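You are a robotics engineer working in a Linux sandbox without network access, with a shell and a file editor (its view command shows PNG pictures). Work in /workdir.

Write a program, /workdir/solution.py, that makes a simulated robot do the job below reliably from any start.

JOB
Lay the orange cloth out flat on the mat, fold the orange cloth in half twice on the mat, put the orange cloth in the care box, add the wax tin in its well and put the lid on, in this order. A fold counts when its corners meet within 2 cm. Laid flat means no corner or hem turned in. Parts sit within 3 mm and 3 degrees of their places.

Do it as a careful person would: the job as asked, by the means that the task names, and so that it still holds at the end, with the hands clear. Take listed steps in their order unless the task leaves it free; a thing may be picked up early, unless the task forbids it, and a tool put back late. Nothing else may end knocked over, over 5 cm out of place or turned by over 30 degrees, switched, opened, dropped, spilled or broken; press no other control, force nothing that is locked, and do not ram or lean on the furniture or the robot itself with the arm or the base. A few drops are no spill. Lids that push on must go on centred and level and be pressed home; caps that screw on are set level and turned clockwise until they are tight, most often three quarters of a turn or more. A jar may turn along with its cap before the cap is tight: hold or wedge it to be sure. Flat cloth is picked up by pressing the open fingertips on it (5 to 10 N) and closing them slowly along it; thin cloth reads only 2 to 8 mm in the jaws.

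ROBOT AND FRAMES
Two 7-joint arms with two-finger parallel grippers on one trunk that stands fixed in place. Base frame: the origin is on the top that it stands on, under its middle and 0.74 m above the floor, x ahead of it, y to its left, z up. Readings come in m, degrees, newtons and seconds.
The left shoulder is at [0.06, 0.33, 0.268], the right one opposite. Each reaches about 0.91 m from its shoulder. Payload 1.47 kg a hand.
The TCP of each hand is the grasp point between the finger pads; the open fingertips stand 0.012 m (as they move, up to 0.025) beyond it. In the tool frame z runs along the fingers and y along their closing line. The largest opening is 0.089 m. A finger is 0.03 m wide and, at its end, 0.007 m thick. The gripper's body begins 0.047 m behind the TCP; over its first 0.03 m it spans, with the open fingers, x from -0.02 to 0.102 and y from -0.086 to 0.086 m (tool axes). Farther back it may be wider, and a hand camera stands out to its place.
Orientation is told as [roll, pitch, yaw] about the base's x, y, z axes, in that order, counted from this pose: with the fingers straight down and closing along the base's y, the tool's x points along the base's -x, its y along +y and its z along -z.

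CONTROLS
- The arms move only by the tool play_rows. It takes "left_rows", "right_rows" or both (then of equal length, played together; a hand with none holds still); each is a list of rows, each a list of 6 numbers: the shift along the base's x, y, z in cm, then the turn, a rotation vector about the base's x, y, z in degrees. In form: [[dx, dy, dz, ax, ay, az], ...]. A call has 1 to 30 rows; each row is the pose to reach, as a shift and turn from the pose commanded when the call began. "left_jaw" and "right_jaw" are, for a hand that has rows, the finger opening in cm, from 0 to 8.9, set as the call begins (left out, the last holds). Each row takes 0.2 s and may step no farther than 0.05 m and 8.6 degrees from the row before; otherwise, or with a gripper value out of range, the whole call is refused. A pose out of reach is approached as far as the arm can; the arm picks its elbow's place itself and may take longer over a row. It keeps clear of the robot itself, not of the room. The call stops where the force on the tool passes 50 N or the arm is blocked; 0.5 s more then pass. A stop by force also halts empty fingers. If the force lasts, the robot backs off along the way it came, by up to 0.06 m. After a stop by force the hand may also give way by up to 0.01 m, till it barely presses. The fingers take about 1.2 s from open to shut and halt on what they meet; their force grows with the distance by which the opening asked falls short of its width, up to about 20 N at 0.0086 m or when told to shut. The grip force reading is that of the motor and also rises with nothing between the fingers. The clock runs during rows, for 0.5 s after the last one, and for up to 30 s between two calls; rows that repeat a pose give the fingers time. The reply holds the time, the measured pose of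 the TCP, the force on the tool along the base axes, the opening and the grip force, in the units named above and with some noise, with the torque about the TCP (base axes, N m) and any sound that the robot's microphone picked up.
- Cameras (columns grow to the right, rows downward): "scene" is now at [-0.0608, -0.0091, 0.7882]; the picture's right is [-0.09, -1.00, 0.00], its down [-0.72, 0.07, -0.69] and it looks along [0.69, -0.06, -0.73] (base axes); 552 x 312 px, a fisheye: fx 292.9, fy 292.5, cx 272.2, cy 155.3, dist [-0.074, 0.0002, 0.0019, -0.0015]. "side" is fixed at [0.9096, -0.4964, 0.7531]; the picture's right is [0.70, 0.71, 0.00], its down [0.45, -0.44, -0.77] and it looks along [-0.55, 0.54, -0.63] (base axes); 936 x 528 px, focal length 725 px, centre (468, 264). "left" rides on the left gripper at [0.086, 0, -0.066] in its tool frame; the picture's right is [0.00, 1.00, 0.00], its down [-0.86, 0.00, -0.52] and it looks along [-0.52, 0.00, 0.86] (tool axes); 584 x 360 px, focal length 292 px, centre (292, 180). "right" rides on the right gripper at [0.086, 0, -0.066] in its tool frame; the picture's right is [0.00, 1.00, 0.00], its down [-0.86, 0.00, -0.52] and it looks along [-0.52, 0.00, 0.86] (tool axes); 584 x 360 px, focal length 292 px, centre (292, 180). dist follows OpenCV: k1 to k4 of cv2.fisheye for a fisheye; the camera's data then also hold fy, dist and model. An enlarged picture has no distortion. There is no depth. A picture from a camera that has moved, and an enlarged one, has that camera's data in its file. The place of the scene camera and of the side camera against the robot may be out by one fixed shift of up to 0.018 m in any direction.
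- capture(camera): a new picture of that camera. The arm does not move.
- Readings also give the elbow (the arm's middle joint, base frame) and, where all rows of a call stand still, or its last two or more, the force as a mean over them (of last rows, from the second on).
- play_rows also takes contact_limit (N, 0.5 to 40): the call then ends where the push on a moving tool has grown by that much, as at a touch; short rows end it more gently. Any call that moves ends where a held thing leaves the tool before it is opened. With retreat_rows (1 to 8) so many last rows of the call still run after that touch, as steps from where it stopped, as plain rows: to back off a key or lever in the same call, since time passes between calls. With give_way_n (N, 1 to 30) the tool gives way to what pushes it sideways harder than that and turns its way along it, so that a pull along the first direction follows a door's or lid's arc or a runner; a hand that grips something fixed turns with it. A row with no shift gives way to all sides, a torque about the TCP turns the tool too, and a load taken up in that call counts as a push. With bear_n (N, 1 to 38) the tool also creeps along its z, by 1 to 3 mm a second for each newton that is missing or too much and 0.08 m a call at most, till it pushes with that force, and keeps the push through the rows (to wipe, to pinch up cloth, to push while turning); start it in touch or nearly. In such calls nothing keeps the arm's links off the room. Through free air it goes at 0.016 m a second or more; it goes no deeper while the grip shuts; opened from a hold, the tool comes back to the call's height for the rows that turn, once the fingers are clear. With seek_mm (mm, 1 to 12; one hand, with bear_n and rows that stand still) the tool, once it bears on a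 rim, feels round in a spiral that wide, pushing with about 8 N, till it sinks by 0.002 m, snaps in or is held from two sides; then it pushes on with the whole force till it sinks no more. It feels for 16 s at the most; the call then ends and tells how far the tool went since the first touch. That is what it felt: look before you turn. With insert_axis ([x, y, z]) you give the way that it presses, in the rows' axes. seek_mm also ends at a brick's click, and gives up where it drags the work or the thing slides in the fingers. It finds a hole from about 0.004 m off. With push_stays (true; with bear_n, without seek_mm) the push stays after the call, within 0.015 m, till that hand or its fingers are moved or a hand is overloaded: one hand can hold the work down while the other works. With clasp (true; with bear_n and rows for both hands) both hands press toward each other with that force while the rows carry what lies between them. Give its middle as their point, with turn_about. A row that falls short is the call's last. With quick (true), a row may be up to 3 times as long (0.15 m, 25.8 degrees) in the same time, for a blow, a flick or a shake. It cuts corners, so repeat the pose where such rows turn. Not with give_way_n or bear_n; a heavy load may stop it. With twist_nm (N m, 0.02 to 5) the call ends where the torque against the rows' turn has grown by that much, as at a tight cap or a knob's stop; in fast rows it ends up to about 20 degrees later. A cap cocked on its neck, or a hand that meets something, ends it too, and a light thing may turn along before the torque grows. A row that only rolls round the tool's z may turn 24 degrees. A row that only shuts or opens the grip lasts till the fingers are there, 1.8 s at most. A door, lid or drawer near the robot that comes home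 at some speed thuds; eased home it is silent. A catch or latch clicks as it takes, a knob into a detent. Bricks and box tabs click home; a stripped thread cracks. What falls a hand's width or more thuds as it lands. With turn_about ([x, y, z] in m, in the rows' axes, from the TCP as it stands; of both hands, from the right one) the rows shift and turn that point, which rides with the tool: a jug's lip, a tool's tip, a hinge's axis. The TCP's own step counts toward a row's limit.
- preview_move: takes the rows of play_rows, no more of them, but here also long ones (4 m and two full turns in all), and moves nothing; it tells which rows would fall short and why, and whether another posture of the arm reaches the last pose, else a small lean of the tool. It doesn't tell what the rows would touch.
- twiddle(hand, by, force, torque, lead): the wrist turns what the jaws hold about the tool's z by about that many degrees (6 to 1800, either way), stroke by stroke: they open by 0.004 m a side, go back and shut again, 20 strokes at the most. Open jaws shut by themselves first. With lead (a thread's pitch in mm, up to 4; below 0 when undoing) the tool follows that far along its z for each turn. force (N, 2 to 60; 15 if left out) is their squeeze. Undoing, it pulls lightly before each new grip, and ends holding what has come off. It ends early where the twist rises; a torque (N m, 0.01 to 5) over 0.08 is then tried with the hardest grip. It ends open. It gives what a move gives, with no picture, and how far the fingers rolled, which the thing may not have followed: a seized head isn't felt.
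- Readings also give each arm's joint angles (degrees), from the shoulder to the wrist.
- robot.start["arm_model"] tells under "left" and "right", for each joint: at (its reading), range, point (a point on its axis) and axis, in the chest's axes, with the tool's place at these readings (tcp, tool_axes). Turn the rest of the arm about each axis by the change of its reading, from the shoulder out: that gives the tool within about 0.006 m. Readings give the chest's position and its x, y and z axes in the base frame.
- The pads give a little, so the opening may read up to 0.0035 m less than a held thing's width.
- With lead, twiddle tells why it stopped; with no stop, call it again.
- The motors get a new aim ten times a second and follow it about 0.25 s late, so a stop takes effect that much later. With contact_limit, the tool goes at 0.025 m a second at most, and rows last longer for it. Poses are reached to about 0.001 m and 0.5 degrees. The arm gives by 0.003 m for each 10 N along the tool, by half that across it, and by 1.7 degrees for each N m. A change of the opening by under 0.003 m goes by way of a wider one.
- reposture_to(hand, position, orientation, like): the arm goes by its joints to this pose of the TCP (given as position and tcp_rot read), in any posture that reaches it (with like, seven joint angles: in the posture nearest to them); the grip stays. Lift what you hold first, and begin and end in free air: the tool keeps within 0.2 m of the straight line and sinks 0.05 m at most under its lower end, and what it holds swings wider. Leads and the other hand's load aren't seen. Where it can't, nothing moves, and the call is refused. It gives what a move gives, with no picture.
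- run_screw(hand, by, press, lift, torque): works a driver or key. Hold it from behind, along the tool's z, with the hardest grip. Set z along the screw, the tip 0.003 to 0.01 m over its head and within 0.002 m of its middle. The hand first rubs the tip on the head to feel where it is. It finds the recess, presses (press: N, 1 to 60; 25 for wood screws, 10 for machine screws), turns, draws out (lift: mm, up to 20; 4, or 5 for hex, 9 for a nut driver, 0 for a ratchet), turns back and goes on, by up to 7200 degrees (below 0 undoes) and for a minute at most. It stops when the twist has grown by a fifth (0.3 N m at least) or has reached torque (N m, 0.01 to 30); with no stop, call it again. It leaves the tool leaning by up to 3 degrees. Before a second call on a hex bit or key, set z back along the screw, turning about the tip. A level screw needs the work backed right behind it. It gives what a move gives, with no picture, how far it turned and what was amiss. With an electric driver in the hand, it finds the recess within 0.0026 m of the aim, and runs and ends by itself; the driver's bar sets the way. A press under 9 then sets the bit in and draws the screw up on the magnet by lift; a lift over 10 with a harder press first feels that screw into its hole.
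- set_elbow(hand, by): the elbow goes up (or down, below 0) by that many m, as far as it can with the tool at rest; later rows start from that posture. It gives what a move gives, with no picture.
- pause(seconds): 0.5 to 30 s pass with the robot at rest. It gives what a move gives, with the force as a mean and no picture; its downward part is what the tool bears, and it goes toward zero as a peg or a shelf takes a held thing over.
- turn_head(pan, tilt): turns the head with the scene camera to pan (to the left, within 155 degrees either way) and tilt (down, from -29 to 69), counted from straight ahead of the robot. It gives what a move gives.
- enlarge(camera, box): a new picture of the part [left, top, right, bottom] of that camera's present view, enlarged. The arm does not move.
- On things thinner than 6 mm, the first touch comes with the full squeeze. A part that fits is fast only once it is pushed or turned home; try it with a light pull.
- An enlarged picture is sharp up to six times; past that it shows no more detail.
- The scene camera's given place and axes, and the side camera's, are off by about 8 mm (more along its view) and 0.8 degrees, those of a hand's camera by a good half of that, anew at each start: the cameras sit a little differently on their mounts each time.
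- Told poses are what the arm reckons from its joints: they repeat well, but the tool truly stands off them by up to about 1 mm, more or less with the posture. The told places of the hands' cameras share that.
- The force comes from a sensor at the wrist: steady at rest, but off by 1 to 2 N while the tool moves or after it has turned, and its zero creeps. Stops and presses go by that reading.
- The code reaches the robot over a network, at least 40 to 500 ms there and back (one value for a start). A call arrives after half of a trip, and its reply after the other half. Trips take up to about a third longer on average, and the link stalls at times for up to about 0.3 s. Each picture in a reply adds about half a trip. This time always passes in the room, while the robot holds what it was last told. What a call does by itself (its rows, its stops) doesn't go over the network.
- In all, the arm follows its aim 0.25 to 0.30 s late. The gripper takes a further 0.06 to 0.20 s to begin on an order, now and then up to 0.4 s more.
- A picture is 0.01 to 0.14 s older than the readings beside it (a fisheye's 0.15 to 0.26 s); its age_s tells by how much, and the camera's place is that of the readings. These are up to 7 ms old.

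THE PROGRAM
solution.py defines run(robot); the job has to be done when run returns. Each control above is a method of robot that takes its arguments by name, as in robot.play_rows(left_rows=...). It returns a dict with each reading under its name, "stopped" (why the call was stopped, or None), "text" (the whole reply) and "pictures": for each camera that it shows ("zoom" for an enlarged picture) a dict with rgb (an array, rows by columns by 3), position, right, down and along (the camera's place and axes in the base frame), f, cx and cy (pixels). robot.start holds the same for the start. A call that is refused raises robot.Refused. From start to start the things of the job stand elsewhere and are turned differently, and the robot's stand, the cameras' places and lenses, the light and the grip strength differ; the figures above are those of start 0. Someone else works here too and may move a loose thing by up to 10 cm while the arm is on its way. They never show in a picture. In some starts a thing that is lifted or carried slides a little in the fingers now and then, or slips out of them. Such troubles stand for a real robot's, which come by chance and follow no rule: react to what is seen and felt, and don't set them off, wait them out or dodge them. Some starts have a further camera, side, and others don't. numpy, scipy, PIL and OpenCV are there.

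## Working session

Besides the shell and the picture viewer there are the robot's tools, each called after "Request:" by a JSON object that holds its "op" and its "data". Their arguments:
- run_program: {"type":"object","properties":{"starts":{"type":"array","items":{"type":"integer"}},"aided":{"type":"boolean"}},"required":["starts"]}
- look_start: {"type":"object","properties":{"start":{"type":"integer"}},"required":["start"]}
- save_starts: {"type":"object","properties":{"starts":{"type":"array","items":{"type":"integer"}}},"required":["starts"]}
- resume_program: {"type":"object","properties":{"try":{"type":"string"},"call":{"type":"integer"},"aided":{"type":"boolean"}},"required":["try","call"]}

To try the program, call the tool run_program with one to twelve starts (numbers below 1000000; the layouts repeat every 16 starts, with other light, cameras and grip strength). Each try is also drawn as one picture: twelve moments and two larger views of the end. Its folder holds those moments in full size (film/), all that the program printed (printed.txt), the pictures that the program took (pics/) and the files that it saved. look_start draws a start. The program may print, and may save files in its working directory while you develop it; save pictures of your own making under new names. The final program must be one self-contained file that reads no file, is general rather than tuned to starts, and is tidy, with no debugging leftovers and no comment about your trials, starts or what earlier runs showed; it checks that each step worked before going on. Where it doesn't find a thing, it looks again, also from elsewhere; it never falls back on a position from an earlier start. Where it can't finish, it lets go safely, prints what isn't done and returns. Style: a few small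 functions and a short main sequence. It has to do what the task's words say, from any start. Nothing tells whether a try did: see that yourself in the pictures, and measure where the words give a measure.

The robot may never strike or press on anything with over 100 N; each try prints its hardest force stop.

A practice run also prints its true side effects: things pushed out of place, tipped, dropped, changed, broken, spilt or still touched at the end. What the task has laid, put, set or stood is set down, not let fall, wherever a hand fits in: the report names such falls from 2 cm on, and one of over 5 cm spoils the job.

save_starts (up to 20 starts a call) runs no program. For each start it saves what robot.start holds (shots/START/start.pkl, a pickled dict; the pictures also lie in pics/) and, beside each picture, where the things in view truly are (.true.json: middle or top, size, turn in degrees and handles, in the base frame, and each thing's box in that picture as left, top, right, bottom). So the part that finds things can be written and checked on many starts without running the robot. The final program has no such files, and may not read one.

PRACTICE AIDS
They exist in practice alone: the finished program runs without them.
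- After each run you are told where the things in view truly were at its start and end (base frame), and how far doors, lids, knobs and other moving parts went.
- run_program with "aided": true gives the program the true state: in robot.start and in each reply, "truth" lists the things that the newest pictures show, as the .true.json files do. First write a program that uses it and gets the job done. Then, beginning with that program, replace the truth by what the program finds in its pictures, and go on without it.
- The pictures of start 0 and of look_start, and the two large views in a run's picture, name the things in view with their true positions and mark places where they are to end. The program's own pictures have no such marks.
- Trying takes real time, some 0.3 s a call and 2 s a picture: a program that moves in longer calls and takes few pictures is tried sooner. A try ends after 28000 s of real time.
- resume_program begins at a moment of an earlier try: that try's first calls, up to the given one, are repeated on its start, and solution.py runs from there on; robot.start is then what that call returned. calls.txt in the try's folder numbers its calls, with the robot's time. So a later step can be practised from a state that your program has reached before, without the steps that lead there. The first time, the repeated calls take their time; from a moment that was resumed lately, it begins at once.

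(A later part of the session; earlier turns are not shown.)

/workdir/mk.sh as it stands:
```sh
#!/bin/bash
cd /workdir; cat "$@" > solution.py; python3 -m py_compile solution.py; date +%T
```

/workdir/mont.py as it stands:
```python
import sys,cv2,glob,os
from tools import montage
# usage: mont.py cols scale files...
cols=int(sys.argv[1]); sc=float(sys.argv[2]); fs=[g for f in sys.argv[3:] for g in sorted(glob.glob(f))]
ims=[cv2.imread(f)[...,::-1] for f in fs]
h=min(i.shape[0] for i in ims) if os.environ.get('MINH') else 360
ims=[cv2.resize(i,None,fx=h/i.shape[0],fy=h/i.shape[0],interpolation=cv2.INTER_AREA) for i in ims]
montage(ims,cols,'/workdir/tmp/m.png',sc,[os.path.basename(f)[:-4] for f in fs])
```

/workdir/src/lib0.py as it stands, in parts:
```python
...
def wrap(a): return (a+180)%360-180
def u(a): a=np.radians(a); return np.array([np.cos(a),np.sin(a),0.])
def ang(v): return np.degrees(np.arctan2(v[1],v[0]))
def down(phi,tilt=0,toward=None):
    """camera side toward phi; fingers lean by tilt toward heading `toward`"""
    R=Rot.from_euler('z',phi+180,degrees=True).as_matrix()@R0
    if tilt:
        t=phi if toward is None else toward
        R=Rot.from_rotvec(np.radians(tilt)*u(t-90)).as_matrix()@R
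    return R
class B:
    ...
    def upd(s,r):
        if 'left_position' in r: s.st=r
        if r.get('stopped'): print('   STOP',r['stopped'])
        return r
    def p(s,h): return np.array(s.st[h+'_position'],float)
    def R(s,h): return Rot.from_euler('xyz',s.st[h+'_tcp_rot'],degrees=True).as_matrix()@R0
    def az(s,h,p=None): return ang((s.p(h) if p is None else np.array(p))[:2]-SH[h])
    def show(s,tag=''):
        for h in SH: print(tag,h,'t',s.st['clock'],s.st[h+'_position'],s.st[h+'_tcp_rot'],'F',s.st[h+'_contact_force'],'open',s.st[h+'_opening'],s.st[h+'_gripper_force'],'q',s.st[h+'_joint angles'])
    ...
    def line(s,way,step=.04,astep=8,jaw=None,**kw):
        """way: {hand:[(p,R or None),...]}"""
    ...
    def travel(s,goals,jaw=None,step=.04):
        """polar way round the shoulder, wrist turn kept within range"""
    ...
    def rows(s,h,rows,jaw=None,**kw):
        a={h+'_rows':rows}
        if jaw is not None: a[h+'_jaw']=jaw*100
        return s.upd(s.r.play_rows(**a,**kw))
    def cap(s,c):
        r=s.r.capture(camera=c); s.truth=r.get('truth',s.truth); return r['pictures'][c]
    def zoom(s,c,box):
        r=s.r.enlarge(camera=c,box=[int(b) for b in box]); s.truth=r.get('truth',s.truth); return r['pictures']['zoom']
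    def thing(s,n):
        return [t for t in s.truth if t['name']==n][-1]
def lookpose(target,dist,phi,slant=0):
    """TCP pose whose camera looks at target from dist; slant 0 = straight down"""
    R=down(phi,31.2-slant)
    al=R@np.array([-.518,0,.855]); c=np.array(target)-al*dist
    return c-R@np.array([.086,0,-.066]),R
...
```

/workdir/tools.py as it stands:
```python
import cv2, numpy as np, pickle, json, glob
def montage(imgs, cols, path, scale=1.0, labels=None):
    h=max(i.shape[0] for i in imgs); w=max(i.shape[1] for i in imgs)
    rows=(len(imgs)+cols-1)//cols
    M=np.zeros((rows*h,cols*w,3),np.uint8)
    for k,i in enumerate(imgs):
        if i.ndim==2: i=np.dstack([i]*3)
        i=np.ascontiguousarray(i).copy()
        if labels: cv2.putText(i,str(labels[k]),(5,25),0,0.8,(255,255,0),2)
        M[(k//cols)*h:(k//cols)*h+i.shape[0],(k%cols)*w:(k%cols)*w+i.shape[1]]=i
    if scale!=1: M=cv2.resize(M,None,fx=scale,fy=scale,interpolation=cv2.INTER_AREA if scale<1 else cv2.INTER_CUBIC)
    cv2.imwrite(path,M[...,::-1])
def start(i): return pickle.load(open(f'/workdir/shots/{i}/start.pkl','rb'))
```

View /workdir/tmp/m.png

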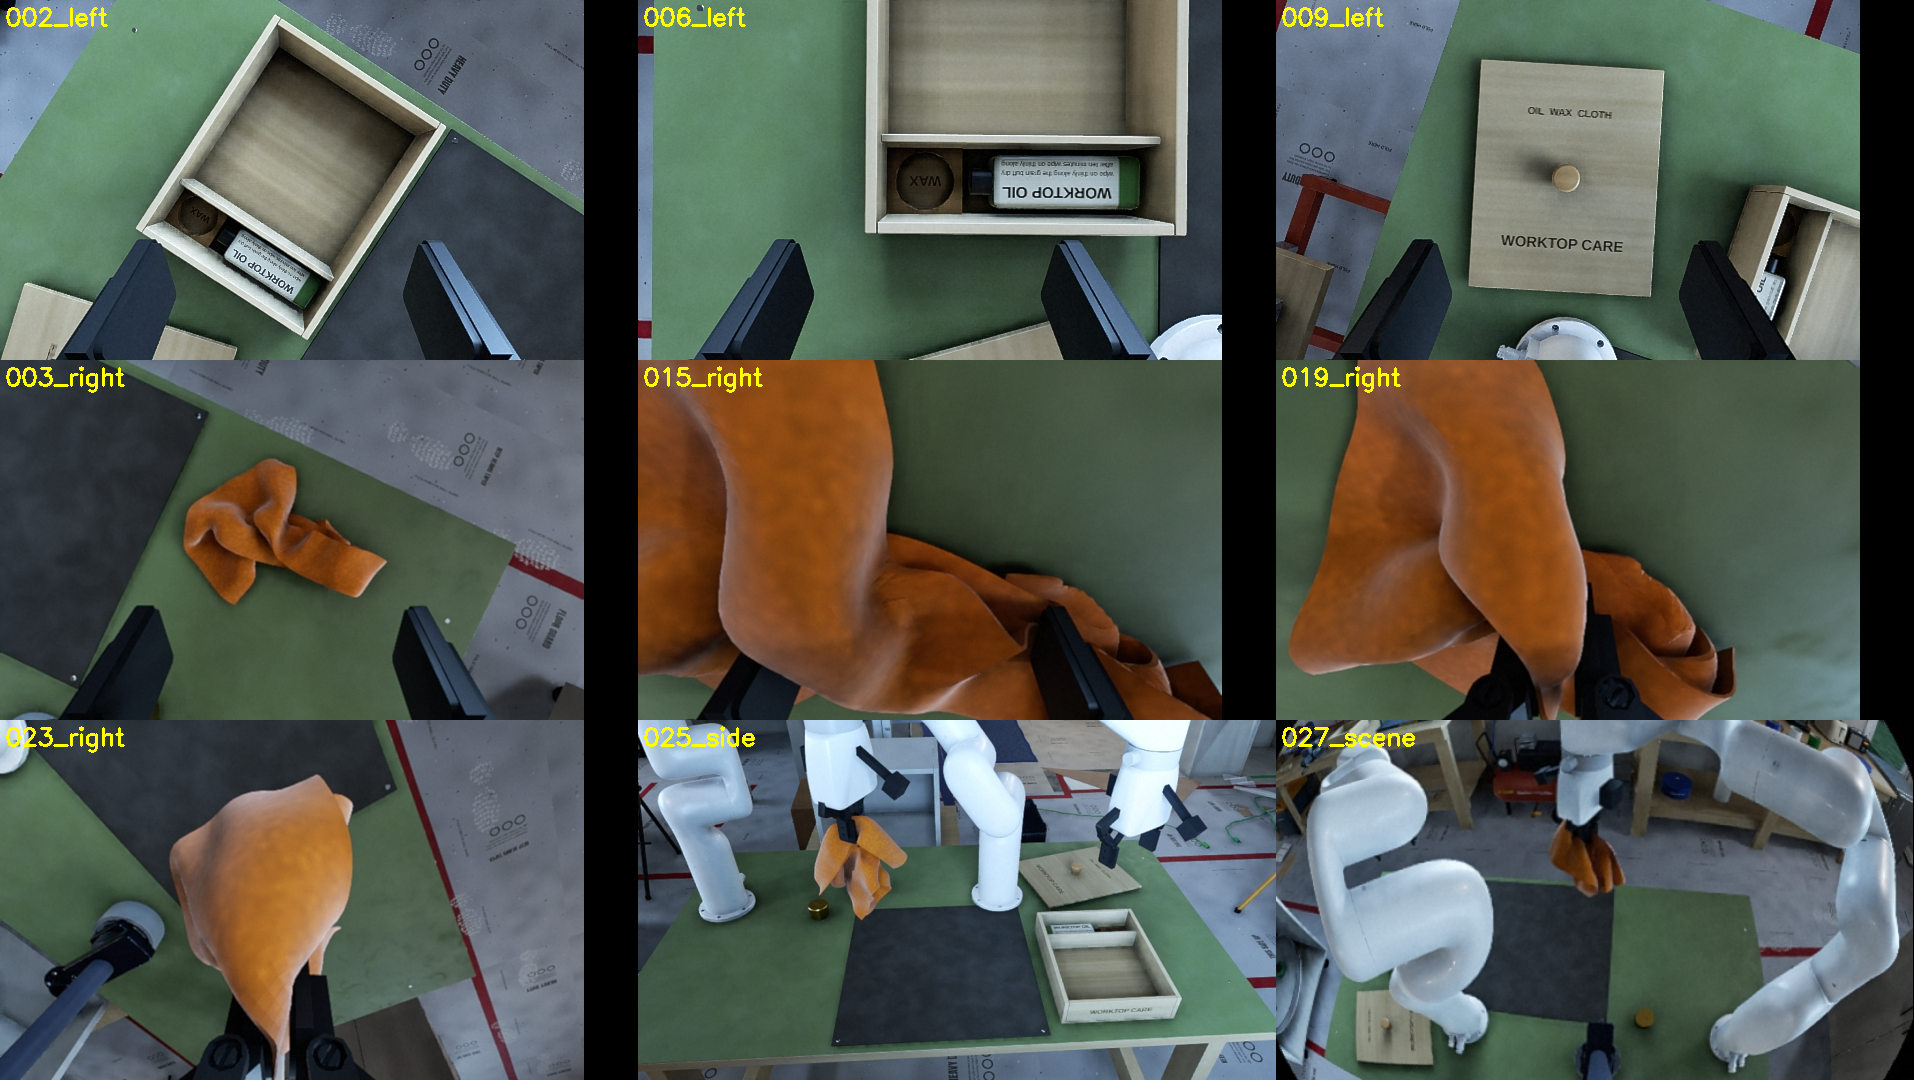

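```bash
cd /workdir; cat > src/e2.py <<'E'
def pinch(b,spots,w=.05,force=6):
    """spots {hand:(xy,phi)}"""
    b.travel({h:([*s[0][:2],.07],down(s[1])) for h,s in spots.items()},jaw={h:w for h in spots},step=.05)
    b.line({h:[([*s[0][:2],.030],None)] for h,s in spots.items()})
    b.upd(b.r.play_rows(**{h+'_rows':[Z]*3 for h in spots},bear_n=force)); b.show('touch')
    b.upd(b.r.play_rows(**{h+'_rows':[Z]*6 for h in spots},**{h+'_jaw':0 for h in spots},bear_n=force)); b.show('shut')
def corners(b):
    b.cap('side'); t=b.thing('orange cloth'); print('cloth',t['own_corners'],t['lies_open'],t['top_z']); return np.array(t['own_corners']),np.array(t['centre'])
def run(robot):
    b=B(robot); t0=time.time(); print('start',time.strftime('%T'))
    cl=b.thing('orange cloth'); C=np.array(cl['own_corners']); cc=np.array(cl['centre']); m=np.array(b.thing('mat')['top'])
    k=2; d=(cc-C[k]); d[2]=0; d/=np.linalg.norm(d); p=C[k]+d*.02
    phi=min([ang(d),ang(d)+180],key=lambda a:abs(wrap(a-b.az('right',p))))
    b.travel({'left':([.3,.55,.3],down(45))},step=.05)
    pinch(b,{'right':(p,phi)},w=.06)
    b.line({'right':[([p[0],p[1],.2],None)]},step=.05)
    b.travel({'right':([.33,-.1,.47],down(phi))},step=.05); b.show()
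    corners(b); b.upd(robot.turn_head(pan=0,tilt=50)); b.zoom('scene',[170,40,380,270])
    e=m+[0,.17,0]; e[0]=.33
    b.line({'right':[([.33,-.15,.43],None),([.33,e[1]-.1,.08],None),([.33,e[1],.04],None)]}); b.show()
    b.rows('right',[Z]*2,jaw=.06); b.line({'right':[(b.p('right')+[0,0,.1],None)]})
    C,cc=corners(b)
    b.travel({'right':lookpose(cc,.42,-20)},step=.05); b.cap('right')
    print('end',time.strftime('%T'),time.time()-t0)
E
./mk.sh src/lib0.py src/e2.py
```

```text
06:24:10
```

Request:
{"op": "run_program", "data": {"starts": [0,1,2,4,9,12], "aided": true}}

```text
start 0: the program ran to its end; ended at 34 s after 16 calls; force stops 0; side effects: none; picture: runs/005_start0/film.png
truly, at the start (base frame, m): orange cloth middle [0.223, -0.203, 0.02], its own corners [[0.155, -0.285, 0.001], [0.232, -0.215, 0.001], [0.22, -0.117, 0.001], [0.168, -0.154, 0.034]], 22% lying open; mat top [0.403, 0.064, 0.003], turned 45.0 degrees; care box top [0.681, 0.245, 0.005], turned 45.0 degrees; wax tin middle [0.056, -0.077, 0.016], turned 25.0 degrees; box lid middle [0.394, 0.484, 0.02], turned -58.0 degrees; oil flask middle [0.57, 0.312, 0.018], turned 45.0 degrees
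truly, at the end (base frame, m): orange cloth middle [0.342, 0.117, 0.015], its own corners [[0.317, 0.008, 0.004], [0.413, -0.022, 0.004], [0.302, 0.184, 0.004], [0.277, 0.207, 0.005]], 39% lying open; mat top [0.403, 0.064, 0.003], turned 45.0 degrees; care box top [0.681, 0.245, 0.005], turned 45.0 degrees; wax tin middle [0.056, -0.077, 0.016], turned 25.0 degrees; box lid middle [0.394, 0.484, 0.02], turned -58.0 degrees; oil flask middle [0.57, 0.312, 0.018], turned 45.0 degrees
start 06:24:58
touch left t 11.8 [0.3001, 0.5504, 0.2997] [0.1, -0.1, -135.1] F [0.9, 1.0, 0.5] open 0.0887 0.0 q [-8.6, -34.2, -26.2, 132.5, -14.4, 79.3, 17.0]
touch right t 11.8 [0.222, -0.1355, 0.0236] [0.2, 0.3, -88.0] F [0.5, -0.2, 4.0] open 0.0608 0.8 q [54.5, -12.9, -5.5, 172.9, -3.5, 19.6, -39.6]
shut left t 18.4 [0.3001, 0.5504, 0.2997] [0.1, -0.1, -135.1] F [0.7, 0.9, 0.5] open 0.0887 0.1 q [-8.6, -34.2, -26.2, 132.5, -14.4, 79.3, 17.0]
shut right t 18.4 [0.2222, -0.1352, 0.028] [0.3, 0.1, -88.2] F [-0.1, 2.3, 6.1] open 0.0037 6.5 q [54.2, -14.2, -5.0, 172.7, -3.9, 21.3, -38.9]
 left t 21.7 [0.3001, 0.5503, 0.2997] [0.1, -0.1, -135.1] F [0.8, 1.0, 0.7] open 0.0887 0.1 q [-8.6, -34.2, -26.1, 132.5, -14.5, 79.3, 17.0]
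 right t 21.7 [0.3303, -0.0997, 0.4705] [-0.2, 0.0, -87.7] F [0.9, 1.0, -0.7] open 0.0037 6.3 q [52.8, -17.4, -9.2, 93.8, -2.7, 103.5, -49.0]
cloth [[0.317, -0.125, 0.233], [0.399, -0.126, 0.214], [0.3, -0.044, 0.342], [0.306, -0.113, 0.458]] 0.15 0.488
 left t 27.2 [0.3001, 0.5503, 0.2997] [0.1, -0.1, -135.1] F [0.4, 1.0, 0.8] open 0.0887 0.1 q [-8.6, -34.2, -26.1, 132.5, -14.4, 79.3, 17.0]
 right t 27.2 [0.3309, 0.2342, 0.0407] [-0.2, -0.2, -87.7] F [0.4, 1.1, -0.4] open 0.0037 6.1 q [64.2, 43.0, 0.1, 86.7, -0.1, 50.6, -27.9]
cloth [[0.317, 0.008, 0.004], [0.413, -0.022, 0.004], [0.302, 0.184, 0.004], [0.277, 0.207, 0.005]] 0.39 0.037
end 06:26:35 96.75010323524475

start 1: the program ran to its end; ended at 35 s after 16 calls; force stops 0; side effects: none; picture: runs/005_start1/film.png
truly, at the start (base frame, m): orange cloth middle [0.193, -0.182, 0.018], its own corners [[0.171, -0.296, 0.004], [0.229, -0.208, 0.002], [0.15, -0.085, 0.001], [0.113, -0.187, 0.023]], 25% lying open; mat top [0.403, 0.064, 0.003], turned 45.0 degrees; care box top [0.681, 0.245, 0.005], turned 45.0 degrees; wax tin middle [0.107, -0.023, 0.016], turned 157.0 degrees; box lid middle [0.485, 0.556, 0.02], turned -18.0 degrees; oil flask middle [0.57, 0.312, 0.018], turned 45.0 degrees; care box middle [0.66, 0.266, 0.028], turned 45.0 degrees
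truly, at the end (base frame, m): orange cloth middle [0.341, 0.081, 0.015], its own corners [[0.346, -0.061, 0.005], [0.291, -0.057, 0.004], [0.317, 0.108, 0.004], [0.286, 0.169, 0.006]], 38% lying open; mat top [0.403, 0.064, 0.003], turned 45.0 degrees; care box top [0.681, 0.245, 0.005], turned 45.0 degrees; wax tin middle [0.107, -0.023, 0.016], turned 157.0 degrees; box lid middle [0.485, 0.556, 0.02], turned -18.0 degrees
start 06:25:13
touch left t 11.9 [0.3, 0.5498, 0.2999] [0.0, 0.0, -135.1] F [0.6, -0.3, 0.0] open 0.0889 0.0 q [4.5, -38.8, -34.9, 132.1, -21.2, 81.9, 23.9]
touch right t 11.9 [0.1587, -0.103, 0.0239] [0.0, 0.0, -66.1] F [-0.1, -1.3, 1.8] open 0.0601 0.1 q [48.2, -14.7, 23.6, 173.3, 16.4, 21.1, -58.1]
shut left t 15.3 [0.3, 0.5498, 0.2999] [0.0, 0.0, -135.1] F [0.5, -0.5, 0.1] open 0.0889 0.0 q [4.5, -38.8, -34.9, 132.1, -21.2, 81.9, 23.9]
shut right t 15.3 [0.1587, -0.1019, 0.0275] [0.4, -0.1, -66.3] F [0.0, -1.8, 7.1] open 0.0108 24.2 q [48.3, -15.9, 24.0, 173.3, 16.2, 22.0, -57.3]
 left t 19.3 [0.3, 0.55, 0.2998] [0.0, 0.0, -135.1] F [0.5, 0.0, 0.1] open 0.0889 0.0 q [4.5, -38.8, -34.9, 132.1, -21.2, 81.8, 23.9]
 right t 19.3 [0.3312, -0.1, 0.4708] [-0.3, -0.1, -66.2] F [0.0, -1.1, -0.9] open 0.0033 3.2 q [39.7, -16.9, 0.5, 93.5, 0.1, 103.6, -73.7]
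cloth [[0.331, -0.186, 0.186], [0.277, -0.153, 0.154], [0.306, -0.071, 0.285], [0.318, -0.118, 0.375]] 0.15 0.462
 left t 26.2 [0.2999, 0.5502, 0.2998] [0.0, 0.0, -135.1] F [0.6, -0.3, 0.7] open 0.0889 0.2 q [4.4, -38.8, -35.0, 132.1, -21.2, 81.8, 23.9]
 right t 26.2 [0.3297, 0.2342, 0.0398] [-0.4, -0.2, -66.1] F [0.3, -1.3, -0.1] open 0.0033 4.0 q [55.4, 43.7, 11.6, 86.6, -10.2, 51.2, -43.5]
cloth [[0.346, -0.061, 0.005], [0.291, -0.057, 0.004], [0.317, 0.108, 0.004], [0.286, 0.169, 0.006]] 0.38 0.045
end 06:26:27 73.53533673286438

start 2: the program ran to its end; ended at 33 s after 16 calls; force stops 0; side effects: none; picture: runs/005_start2/film.png
truly, at the start (base frame, m): orange cloth middle [0.18, -0.14, 0.021], its own corners [[0.123, -0.242, 0.001], [0.181, -0.156, 0.001], [0.136, -0.042, 0.001], [0.274, -0.172, 0.001]], 27% lying open; mat top [0.403, 0.064, 0.003], turned 45.0 degrees; care box top [0.681, 0.245, 0.005], turned 45.0 degrees; wax tin middle [0.237, 0.33, 0.016], turned 64.0 degrees; box lid middle [0.488, 0.581, 0.02], turned 144.0 degrees; oil flask middle [0.57, 0.312, 0.018], turned 45.0 degrees; care box middle [0.66, 0.266, 0.028], turned 45.0 degrees
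truly, at the end (base frame, m): orange cloth middle [0.178, -0.14, 0.02], its own corners [[0.123, -0.242, 0.001], [0.181, -0.156, 0.001], [0.126, -0.048, 0.001], [0.274, -0.169, 0.001]], 27% lying open; mat top [0.403, 0.064, 0.003], turned 45.0 degrees; care box top [0.681, 0.245, 0.005], turned 45.0 degrees; wax tin middle [0.237, 0.33, 0.016], turned 64.0 degrees; box lid middle [0.488, 0.581, 0.02], turned 144.0 degrees
start 06:25:11
touch left t 9.2 [0.2999, 0.5496, 0.3003] [0.0, -0.1, -135.0] F [-3.3, 3.4, 0.2] open 0.0888 0.0 q [-49.8, -30.3, 5.8, 133.0, 3.0, 77.3, -0.5]
touch right t 9.2 [0.1439, -0.0592, 0.027] [0.0, 0.0, -65.6] F [3.2, -3.6, 1.6] open 0.0601 0.1 q [32.0, -10.5, 46.0, 166.2, 20.1, 22.4, -55.5]
shut left t 11.8 [0.2999, 0.5496, 0.3003] [0.0, -0.1, -135.0] F [-3.3, 3.1, 0.2] open 0.0888 0.1 q [-49.8, -30.3, 5.8, 133.0, 3.0, 77.3, -0.5]
shut right t 11.8 [0.144, -0.059, 0.026] [0.1, 0.0, -65.6] F [3.3, -3.5, 4.9] open 0.0 16.1 q [31.8, -10.1, 46.2, 166.2, 19.7, 21.9, -55.3]
 left t 16.3 [0.2999, 0.5498, 0.3002] [0.0, -0.1, -135.0] F [-3.5, 3.2, -0.1] open 0.0888 0.1 q [-49.8, -30.3, 5.8, 133.0, 3.0, 77.3, -0.5]
 right t 16.3 [0.3297, -0.0997, 0.4693] [-0.3, 0.1, -66.1] F [3.1, -3.7, 1.3] open 0.0 15.9 q [26.2, -17.6, 10.5, 94.1, 3.4, 103.4, -76.9]
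cloth [[0.123, -0.242, 0.001], [0.181, -0.156, 0.001], [0.126, -0.048, 0.001], [0.274, -0.169, 0.001]] 0.27 0.06
 left t 22.9 [0.2998, 0.55, 0.3001] [0.0, -0.1, -135.0] F [-3.7, 3.4, -0.1] open 0.0888 0.1 q [-49.8, -30.2, 5.7, 133.0, 2.9, 77.2, -0.5]
 right t 22.9 [0.3309, 0.234, 0.0416] [0.0, 0.0, -66.1] F [3.4, -3.5, 1.5] open 0.0 16.5 q [48.9, 44.6, 20.1, 86.7, -17.9, 51.8, -39.2]
cloth [[0.123, -0.242, 0.001], [0.181, -0.156, 0.001], [0.126, -0.048, 0.001], [0.274, -0.169, 0.001]] 0.27 0.06
end 06:25:50 38.5309681892395

start 4: the program ran to its end; ended at 32 s after 16 calls; force stops 0; side effects: none; picture: runs/005_start4/film.png
truly, at the start (base frame, m): orange cloth middle [0.379, -0.179, 0.02], its own corners [[0.411, -0.291, 0.001], [0.414, -0.195, 0.004], [0.278, -0.149, 0.001], [0.458, -0.134, 0.001]], 28% lying open; mat top [0.29, 0.18, 0.003], turned 90.0 degrees; care box top [0.358, 0.505, 0.005], turned 90.0 degrees; wax tin middle [0.108, -0.1, 0.016], turned 55.0 degrees; box lid middle [-0.012, 0.545, 0.02], turned 16.0 degrees; care box middle [0.329, 0.505, 0.028], turned 90.0 degrees; oil flask middle [0.232, 0.474, 0.018], turned 90.0 degrees
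truly, at the end (base frame, m): orange cloth middle [0.354, 0.179, 0.012], its own corners [[0.322, -0.01, 0.004], [0.327, 0.132, 0.026], [0.31, 0.368, 0.004], [0.38, 0.09, 0.023]], 36% lying open; mat top [0.29, 0.18, 0.003], turned 90.0 degrees; care box top [0.358, 0.505, 0.005], turned 90.0 degrees; wax tin middle [0.108, -0.1, 0.016], turned 55.0 degrees; box lid middle [-0.012, 0.545, 0.02], turned 16.0 degrees; care box middle [0.329, 0.505, 0.028], turned 90.0 degrees; oil flask middle [0.232, 0.474, 0.018], turned 90.0 degrees
start 06:25:07
touch left t 12.1 [0.2995, 0.5501, 0.2998] [-0.2, 0.2, -134.9] F [0.1, -0.2, 0.1] open 0.0888 0.0 q [-37.0, -30.5, -4.3, 133.2, -2.4, 77.0, 5.0]
touch right t 12.1 [0.2973, -0.1545, 0.0228] [-0.2, 0.1, 163.4] F [-0.2, -0.8, 1.1] open 0.0599 0.4 q [23.1, -4.9, 14.3, 164.7, 3.8, 19.9, 50.4]
shut left t 15.0 [0.2995, 0.5501, 0.2998] [-0.2, 0.2, -134.9] F [0.1, -0.2, 0.3] open 0.0888 0.0 q [-37.0, -30.4, -4.3, 133.2, -2.4, 77.0, 5.0]
shut right t 15.0 [0.2981, -0.1533, 0.0263] [-0.2, 0.3, 163.5] F [0.7, -0.6, 7.1] open 0.0025 24.1 q [23.2, -5.7, 14.4, 164.6, 3.7, 20.6, 50.5]
 left t 18.5 [0.2995, 0.55, 0.2998] [-0.2, 0.3, -134.9] F [0.3, -0.1, 0.4] open 0.0888 0.1 q [-37.0, -30.5, -4.2, 133.3, -2.5, 76.9, 5.0]
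 right t 18.5 [0.3294, -0.0998, 0.4688] [0.1, 0.1, 163.5] F [-0.1, -0.3, -0.6] open 0.0025 24.2 q [22.0, -18.2, 13.7, 94.4, 4.2, 103.2, 52.5]
cloth [[0.368, -0.014, 0.105], [0.435, -0.172, 0.257], [0.317, -0.096, 0.452], [0.373, -0.186, 0.202]] 0.15 0.462
 left t 25.0 [0.2994, 0.5501, 0.2998] [-0.2, 0.2, -134.9] F [0.2, -0.3, 0.5] open 0.0888 0.0 q [-37.0, -30.5, -4.3, 133.2, -2.5, 77.0, 5.0]
 right t 25.0 [0.33, 0.3434, 0.0441] [-0.3, 0.2, 163.4] F [0.0, -0.6, 0.0] open 0.0025 24.1 q [64.8, 79.7, 19.9, 20.4, -20.0, 80.8, 88.3]
cloth [[0.322, -0.01, 0.004], [0.327, 0.132, 0.026], [0.31, 0.368, 0.004], [0.38, 0.09, 0.023]] 0.36 0.036
end 06:26:18 71.8500599861145

start 9: the program ran to its end; ended at 33 s after 16 calls; force stops 0; side effects: none; picture: runs/005_start9/film.png
truly, at the start (base frame, m): orange cloth middle [0.372, -0.189, 0.017], its own corners [[0.357, -0.3, 0.001], [0.364, -0.204, 0.001], [0.281, -0.125, 0.001], [0.492, -0.16, 0.001]], 33% lying open; mat top [0.29, 0.18, 0.003], turned 90.0 degrees; care box top [0.359, 0.505, 0.005], turned 90.0 degrees; wax tin middle [0.153, -0.107, 0.016], turned -87.0 degrees; box lid middle [0.009, 0.589, 0.02], turned 49.0 degrees; care box middle [0.329, 0.505, 0.028], turned 90.0 degrees; oil flask middle [0.233, 0.474, 0.018], turned 90.0 degrees
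truly, at the end (base frame, m): orange cloth middle [0.37, 0.173, 0.011], its own corners [[0.369, -0.014, 0.011], [0.306, 0.121, 0.004], [0.306, 0.352, 0.02], [0.334, 0.089, 0.004]], 44% lying open; mat top [0.29, 0.18, 0.003], turned 90.0 degrees; care box top [0.359, 0.505, 0.005], turned 90.0 degrees; wax tin middle [0.153, -0.107, 0.016], turned -87.0 degrees; box lid middle [0.009, 0.589, 0.02], turned 49.0 degrees; care box middle [0.329, 0.505, 0.028], turned 90.0 degrees; oil flask middle [0.233, 0.474, 0.018], turned 90.0 degrees
start 06:25:06
touch left t 12.6 [0.3002, 0.55, 0.2999] [0.3, -0.1, -134.9] F [0.2, 0.2, 0.8] open 0.0887 0.2 q [-38.9, -30.1, -3.0, 133.0, -1.3, 77.1, 3.8]
touch right t 12.6 [0.2975, -0.136, 0.0226] [-0.2, 0.0, 145.0] F [-1.3, -0.2, 1.7] open 0.06 0.6 q [22.5, -2.9, 17.4, 162.4, 2.7, 20.2, 72.3]
shut left t 15.4 [0.3002, 0.55, 0.2999] [0.3, -0.1, -134.9] F [0.2, 0.1, 0.9] open 0.0887 0.0 q [-38.9, -30.1, -3.0, 133.0, -1.3, 77.1, 3.8]
shut right t 15.4 [0.299, -0.1349, 0.0264] [-0.5, -0.1, 144.7] F [0.3, 0.9, 5.0] open 0.002 27.7 q [22.6, -3.6, 17.3, 162.2, 3.6, 20.8, 71.8]
 left t 18.9 [0.3002, 0.55, 0.3] [0.2, 0.0, -134.9] F [0.2, 0.2, 0.8] open 0.0887 0.0 q [-38.9, -30.1, -2.9, 133.0, -1.3, 77.1, 3.9]
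 right t 18.9 [0.3305, -0.1004, 0.47] [0.2, 0.2, 145.2] F [-1.1, 0.5, -1.8] open 0.002 27.6 q [20.8, -18.0, 14.5, 94.0, 4.3, 103.5, 70.5]
cloth [[0.4, -0.127, 0.097], [0.343, -0.157, 0.239], [0.317, -0.111, 0.441], [0.323, -0.106, 0.197]] 0.13 0.461
 left t 26.1 [0.3001, 0.5502, 0.2999] [0.3, -0.1, -134.9] F [0.0, 0.3, 0.7] open 0.0887 0.1 q [-38.9, -30.1, -3.0, 133.0, -1.3, 77.1, 3.8]
 right t 26.1 [0.3295, 0.3425, 0.0456] [-0.1, 0.2, 145.2] F [-1.1, -0.7, -1.2] open 0.0024 28.0 q [64.5, 78.0, 18.8, 23.3, -18.9, 79.8, 106.8]
cloth [[0.369, -0.014, 0.011], [0.306, 0.121, 0.004], [0.306, 0.352, 0.02], [0.334, 0.089, 0.004]] 0.44 0.04
end 06:26:20 74.10644173622131

start 12: the program ran to its end; ended at 32 s after 16 calls; force stops 0; side effects: none; picture: runs/005_start12/film.png
truly, at the start (base frame, m): orange cloth middle [0.386, -0.185, 0.018], its own corners [[0.383, -0.314, 0.006], [0.408, -0.206, 0.001], [0.292, -0.121, 0.001], [0.496, -0.148, 0.001]], 31% lying open; mat top [0.29, 0.13, 0.003], turned 90.0 degrees; care box top [0.359, 0.455, 0.005], turned 90.0 degrees; wax tin middle [0.119, -0.134, 0.016], turned 64.0 degrees; box lid middle [-0.007, 0.561, 0.02], turned 158.0 degrees; care box middle [0.329, 0.455, 0.028], turned 90.0 degrees; oil flask middle [0.233, 0.424, 0.018], turned 90.0 degrees
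truly, at the end (base frame, m): orange cloth middle [0.365, 0.133, 0.013], its own corners [[0.338, -0.056, 0.006], [0.429, 0.089, 0.004], [0.31, 0.309, 0.02], [0.327, 0.038, 0.011]], 44% lying open; mat top [0.29, 0.13, 0.003], turned 90.0 degrees; care box top [0.359, 0.455, 0.005], turned 90.0 degrees; wax tin middle [0.119, -0.134, 0.016], turned 64.0 degrees; box lid middle [-0.007, 0.561, 0.02], turned 158.0 degrees; care box middle [0.329, 0.455, 0.028], turned 90.0 degrees; oil flask middle [0.233, 0.424, 0.018], turned 90.0 degrees
start 06:25:09
touch left t 12.4 [0.2992, 0.5506, 0.3003] [0.1, -0.1, -135.0] F [-0.1, 0.0, -0.3] open 0.0889 0.3 q [-38.9, -30.1, -3.0, 132.9, -1.4, 77.2, 3.8]
touch right t 12.4 [0.3086, -0.1321, 0.0234] [0.1, -0.3, 146.1] F [-0.5, 0.1, 0.5] open 0.0601 0.0 q [22.1, -1.2, 16.7, 160.0, 1.6, 21.2, 71.2]
shut left t 15.3 [0.2992, 0.5506, 0.3003] [0.1, -0.1, -135.0] F [-0.1, 0.0, -0.2] open 0.0889 0.0 q [-38.9, -30.1, -3.0, 132.9, -1.4, 77.2, 3.8]
shut right t 15.3 [0.3103, -0.1311, 0.0262] [-0.2, -0.1, 145.6] F [-0.2, -0.3, 6.5] open 0.0023 22.9 q [22.1, -1.7, 16.7, 159.9, 1.7, 21.5, 71.6]
 left t 18.8 [0.2993, 0.5505, 0.3004] [0.1, 0.0, -135.0] F [-0.1, 0.0, -0.4] open 0.0889 0.0 q [-38.9, -30.1, -2.9, 132.9, -1.5, 77.2, 3.8]
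 right t 18.8 [0.33, -0.0996, 0.4693] [-0.1, 0.4, 146.1] F [-0.6, -0.1, -0.2] open 0.0023 23.1 q [20.7, -18.4, 14.7, 94.5, 4.4, 103.0, 69.6]
cloth [[0.322, -0.014, 0.107], [0.439, -0.143, 0.251], [0.321, -0.105, 0.43], [0.34, -0.14, 0.189]] 0.14 0.461
 left t 25.3 [0.2992, 0.5506, 0.3003] [0.1, -0.1, -135.0] F [-0.2, -0.2, 0.0] open 0.0889 0.1 q [-38.9, -30.1, -3.0, 132.9, -1.4, 77.2, 3.8]
 right t 25.3 [0.3299, 0.3003, 0.0395] [-0.2, 0.4, 146.1] F [-0.3, 0.1, 0.0] open 0.0023 23.3 q [54.9, 58.3, 21.2, 62.6, -20.9, 62.4, 110.3]
cloth [[0.338, -0.056, 0.006], [0.429, 0.089, 0.004], [0.31, 0.309, 0.02], [0.327, 0.038, 0.011]] 0.44 0.044
end 06:26:26 77.33841562271118
```

```bash
cd /workdir; for d in runs/00[5-9]* runs/010*; do echo $d; grep -v " left " $d/printed.txt | cut -c1-150; done
```

```text
runs/005_start0
start 06:24:58
touch right t 11.8 [0.222, -0.1355, 0.0236] [0.2, 0.3, -88.0] F [0.5, -0.2, 4.0] open 0.0608 0.8 q [54.5, -12.9, -5.5, 172.9, -3.5, 19.6, -39.6]
shut right t 18.4 [0.2222, -0.1352, 0.028] [0.3, 0.1, -88.2] F [-0.1, 2.3, 6.1] open 0.0037 6.5 q [54.2, -14.2, -5.0, 172.7, -3.9, 21.3, -38.9]
 right t 21.7 [0.3303, -0.0997, 0.4705] [-0.2, 0.0, -87.7] F [0.9, 1.0, -0.7] open 0.0037 6.3 q [52.8, -17.4, -9.2, 93.8, -2.7, 103.5, -49.0]
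cloth [[0.317, -0.125, 0.233], [0.399, -0.126, 0.214], [0.3, -0.044, 0.342], [0.306, -0.113, 0.458]] 0.15 0.488
 right t 27.2 [0.3309, 0.2342, 0.0407] [-0.2, -0.2, -87.7] F [0.4, 1.1, -0.4] open 0.0037 6.1 q [64.2, 43.0, 0.1, 86.7, -0.1, 50.6, -27.9]
cloth [[0.317, 0.008, 0.004], [0.413, -0.022, 0.004], [0.302, 0.184, 0.004], [0.277, 0.207, 0.005]] 0.39 0.037
end 06:26:35 96.75010323524475
runs/005_start1
start 06:25:13
touch right t 11.9 [0.1587, -0.103, 0.0239] [0.0, 0.0, -66.1] F [-0.1, -1.3, 1.8] open 0.0601 0.1 q [48.2, -14.7, 23.6, 173.3, 16.4, 21.1, -58.1]
shut right t 15.3 [0.1587, -0.1019, 0.0275] [0.4, -0.1, -66.3] F [0.0, -1.8, 7.1] open 0.0108 24.2 q [48.3, -15.9, 24.0, 173.3, 16.2, 22.0, -57.3]
 right t 19.3 [0.3312, -0.1, 0.4708] [-0.3, -0.1, -66.2] F [0.0, -1.1, -0.9] open 0.0033 3.2 q [39.7, -16.9, 0.5, 93.5, 0.1, 103.6, -73.7]
cloth [[0.331, -0.186, 0.186], [0.277, -0.153, 0.154], [0.306, -0.071, 0.285], [0.318, -0.118, 0.375]] 0.15 0.462
 right t 26.2 [0.3297, 0.2342, 0.0398] [-0.4, -0.2, -66.1] F [0.3, -1.3, -0.1] open 0.0033 4.0 q [55.4, 43.7, 11.6, 86.6, -10.2, 51.2, -43.5]
cloth [[0.346, -0.061, 0.005], [0.291, -0.057, 0.004], [0.317, 0.108, 0.004], [0.286, 0.169, 0.006]] 0.38 0.045
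end 06:26:27 73.53533673286438
runs/005_start12
start 06:25:09
touch right t 12.4 [0.3086, -0.1321, 0.0234] [0.1, -0.3, 146.1] F [-0.5, 0.1, 0.5] open 0.0601 0.0 q [22.1, -1.2, 16.7, 160.0, 1.6, 21.2, 71.2]
shut right t 15.3 [0.3103, -0.1311, 0.0262] [-0.2, -0.1, 145.6] F [-0.2, -0.3, 6.5] open 0.0023 22.9 q [22.1, -1.7, 16.7, 159.9, 1.7, 21.5, 71.6]
 right t 18.8 [0.33, -0.0996, 0.4693] [-0.1, 0.4, 146.1] F [-0.6, -0.1, -0.2] open 0.0023 23.1 q [20.7, -18.4, 14.7, 94.5, 4.4, 103.0, 69.6]
cloth [[0.322, -0.014, 0.107], [0.439, -0.143, 0.251], [0.321, -0.105, 0.43], [0.34, -0.14, 0.189]] 0.14 0.461
 right t 25.3 [0.3299, 0.3003, 0.0395] [-0.2, 0.4, 146.1] F [-0.3, 0.1, 0.0] open 0.0023 23.3 q [54.9, 58.3, 21.2, 62.6, -20.9, 62.4, 110.3]
cloth [[0.338, -0.056, 0.006], [0.429, 0.089, 0.004], [0.31, 0.309, 0.02], [0.327, 0.038, 0.011]] 0.44 0.044
end 06:26:26 77.33841562271118
runs/005_start2
start 06:25:11
touch right t 9.2 [0.1439, -0.0592, 0.027] [0.0, 0.0, -65.6] F [3.2, -3.6, 1.6] open 0.0601 0.1 q [32.0, -10.5, 46.0, 166.2, 20.1, 22.4, -55.5]
shut right t 11.8 [0.144, -0.059, 0.026] [0.1, 0.0, -65.6] F [3.3, -3.5, 4.9] open 0.0 16.1 q [31.8, -10.1, 46.2, 166.2, 19.7, 21.9, -55.3]
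 right t 16.3 [0.3297, -0.0997, 0.4693] [-0.3, 0.1, -66.1] F [3.1, -3.7, 1.3] open 0.0 15.9 q [26.2, -17.6, 10.5, 94.1, 3.4, 103.4, -76.9]
cloth [[0.123, -0.242, 0.001], [0.181, -0.156, 0.001], [0.126, -0.048, 0.001], [0.274, -0.169, 0.001]] 0.27 0.06
 right t 22.9 [0.3309, 0.234, 0.0416] [0.0, 0.0, -66.1] F [3.4, -3.5, 1.5] open 0.0 16.5 q [48.9, 44.6, 20.1, 86.7, -17.9, 51.8, -39.2]
cloth [[0.123, -0.242, 0.001], [0.181, -0.156, 0.001], [0.126, -0.048, 0.001], [0.274, -0.169, 0.001]] 0.27 0.06
end 06:25:50 38.5309681892395
runs/005_start4
start 06:25:07
touch right t 12.1 [0.2973, -0.1545, 0.0228] [-0.2, 0.1, 163.4] F [-0.2, -0.8, 1.1] open 0.0599 0.4 q [23.1, -4.9, 14.3, 164.7, 3.8, 19.9, 50.4]
shut right t 15.0 [0.2981, -0.1533, 0.0263] [-0.2, 0.3, 163.5] F [0.7, -0.6, 7.1] open 0.0025 24.1 q [23.2, -5.7, 14.4, 164.6, 3.7, 20.6, 50.5]
 right t 18.5 [0.3294, -0.0998, 0.4688] [0.1, 0.1, 163.5] F [-0.1, -0.3, -0.6] open 0.0025 24.2 q [22.0, -18.2, 13.7, 94.4, 4.2, 103.2, 52.5]
cloth [[0.368, -0.014, 0.105], [0.435, -0.172, 0.257], [0.317, -0.096, 0.452], [0.373, -0.186, 0.202]] 0.15 0.462
 right t 25.0 [0.33, 0.3434, 0.0441] [-0.3, 0.2, 163.4] F [0.0, -0.6, 0.0] open 0.0025 24.1 q [64.8, 79.7, 19.9, 20.4, -20.0, 80.8, 88.3]
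cloth [[0.322, -0.01, 0.004], [0.327, 0.132, 0.026], [0.31, 0.368, 0.004], [0.38, 0.09, 0.023]] 0.36 0.036
end 06:26:18 71.8500599861145
runs/005_start9
start 06:25:06
touch right t 12.6 [0.2975, -0.136, 0.0226] [-0.2, 0.0, 145.0] F [-1.3, -0.2, 1.7] open 0.06 0.6 q [22.5, -2.9, 17.4, 162.4, 2.7, 20.2, 72.3]
shut right t 15.4 [0.299, -0.1349, 0.0264] [-0.5, -0.1, 144.7] F [0.3, 0.9, 5.0] open 0.002 27.7 q [22.6, -3.6, 17.3, 162.2, 3.6, 20.8, 71.8]
 right t 18.9 [0.3305, -0.1004, 0.47] [0.2, 0.2, 145.2] F [-1.1, 0.5, -1.8] open 0.002 27.6 q [20.8, -18.0, 14.5, 94.0, 4.3, 103.5, 70.5]
cloth [[0.4, -0.127, 0.097], [0.343, -0.157, 0.239], [0.317, -0.111, 0.441], [0.323, -0.106, 0.197]] 0.13 0.461
 right t 26.1 [0.3295, 0.3425, 0.0456] [-0.1, 0.2, 145.2] F [-1.1, -0.7, -1.2] open 0.0024 28.0 q [64.5, 78.0, 18.8, 23.3, -18.9, 79.8, 106.8]
cloth [[0.369, -0.014, 0.011], [0.306, 0.121, 0.004], [0.306, 0.352, 0.02], [0.334, 0.089, 0.004]] 0.44 0.04
end 06:26:20 74.10644173622131
runs/010*grep: runs/010*/printed.txt: No such file or directory
```

```bash
cd /workdir; F=""; for s in 0 1 4 9 12; do F="$F runs/005_start$s/pics/0[1-9]*_right.png"; done; for s in 0 1 4 9 12; do F="$F runs/005_start$s/pics/*zoom.png"; done;  python3 mont.py 5 0.66 $F
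```

```text
(no output)
```

View /workdir/tmp/m.png

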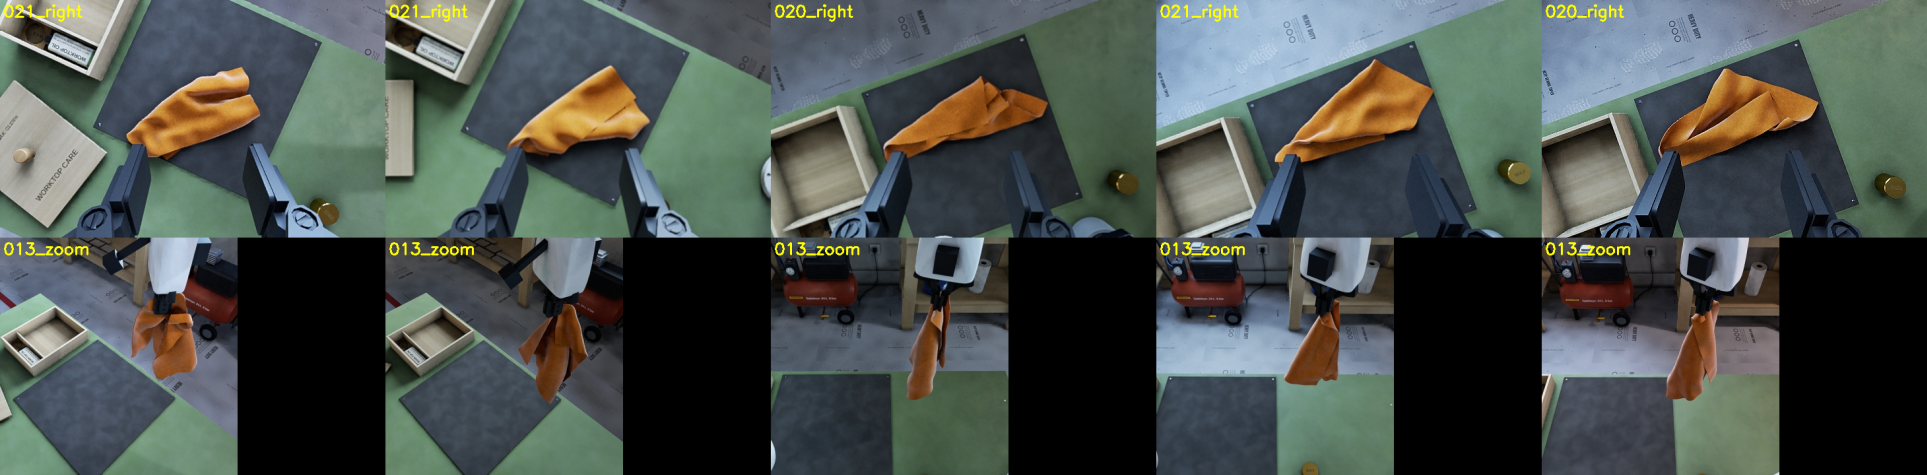

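```bash
cd /workdir; cat >> src/lib0.py <<'E'
_log=open('log.txt','w')
_print=print
def print(*a): _print(*a,file=_log,flush=True)
E
cat > src/e3.py <<'E'
def pv(b,h,ways):
    p0,Ra=b.p(h),b.R(h)
    r=b.r.preview_move(**{h+'_rows':[[*((np.array(p)-p0)*100),*Rot.from_matrix(R@Ra.T).as_rotvec(degrees=True)] for p,R in ways]})
    return r['text'].replace('\n',' ')[:150]
def run(robot):
    b=B(robot)
    b.travel({'right':([.25,-.4,.3],down(-20))},step=.05)
    for rel in (0,60,-60):
        b.travel({'left':([.33,.22,.2],down(-22+rel))},step=.05); b.show()
        for z in (.025,.17,.32):
            for r in (.18,.15,.12):
                for t in (0,15,35):
                    p=np.array([.06,.33,z])+r*u(-22)
                    print(rel,z,r,t,pv(b,'left',[(p,down(-22+rel,t,158))]))
E
./mk.sh src/lib0.py src/e3.py
```

```text
06:28:10
```

Request:
{"op": "run_program", "data": {"starts": [4], "aided": true}}

```text
start 4: the program ran to its end; ended at 29 s after 85 calls; force stops 0; side effects: none; picture: runs/006_start4/film.png
truly, at the start (base frame, m): orange cloth middle [0.379, -0.179, 0.02], its own corners [[0.411, -0.291, 0.001], [0.414, -0.195, 0.004], [0.278, -0.149, 0.001], [0.458, -0.134, 0.001]], 28% lying open; mat top [0.29, 0.18, 0.003], turned 90.0 degrees; care box top [0.358, 0.505, 0.005], turned 90.0 degrees; wax tin middle [0.108, -0.1, 0.016], turned 55.0 degrees; box lid middle [-0.012, 0.545, 0.02], turned 16.0 degrees; care box middle [0.329, 0.505, 0.028], turned 90.0 degrees; oil flask middle [0.232, 0.474, 0.018], turned 90.0 degrees
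truly, at the end (base frame, m): orange cloth middle [0.379, -0.179, 0.02], its own corners [[0.411, -0.291, 0.001], [0.414, -0.195, 0.004], [0.278, -0.149, 0.001], [0.458, -0.134, 0.001]], 28% lying open; mat top [0.29, 0.18, 0.003], turned 90.0 degrees; care box top [0.358, 0.505, 0.005], turned 90.0 degrees; wax tin middle [0.108, -0.1, 0.016], turned 55.0 degrees; box lid middle [-0.012, 0.545, 0.02], turned 16.0 degrees; oil flask middle [0.232, 0.474, 0.018], turned 90.0 degrees; care box middle [0.329, 0.505, 0.028], turned 90.0 degrees
```

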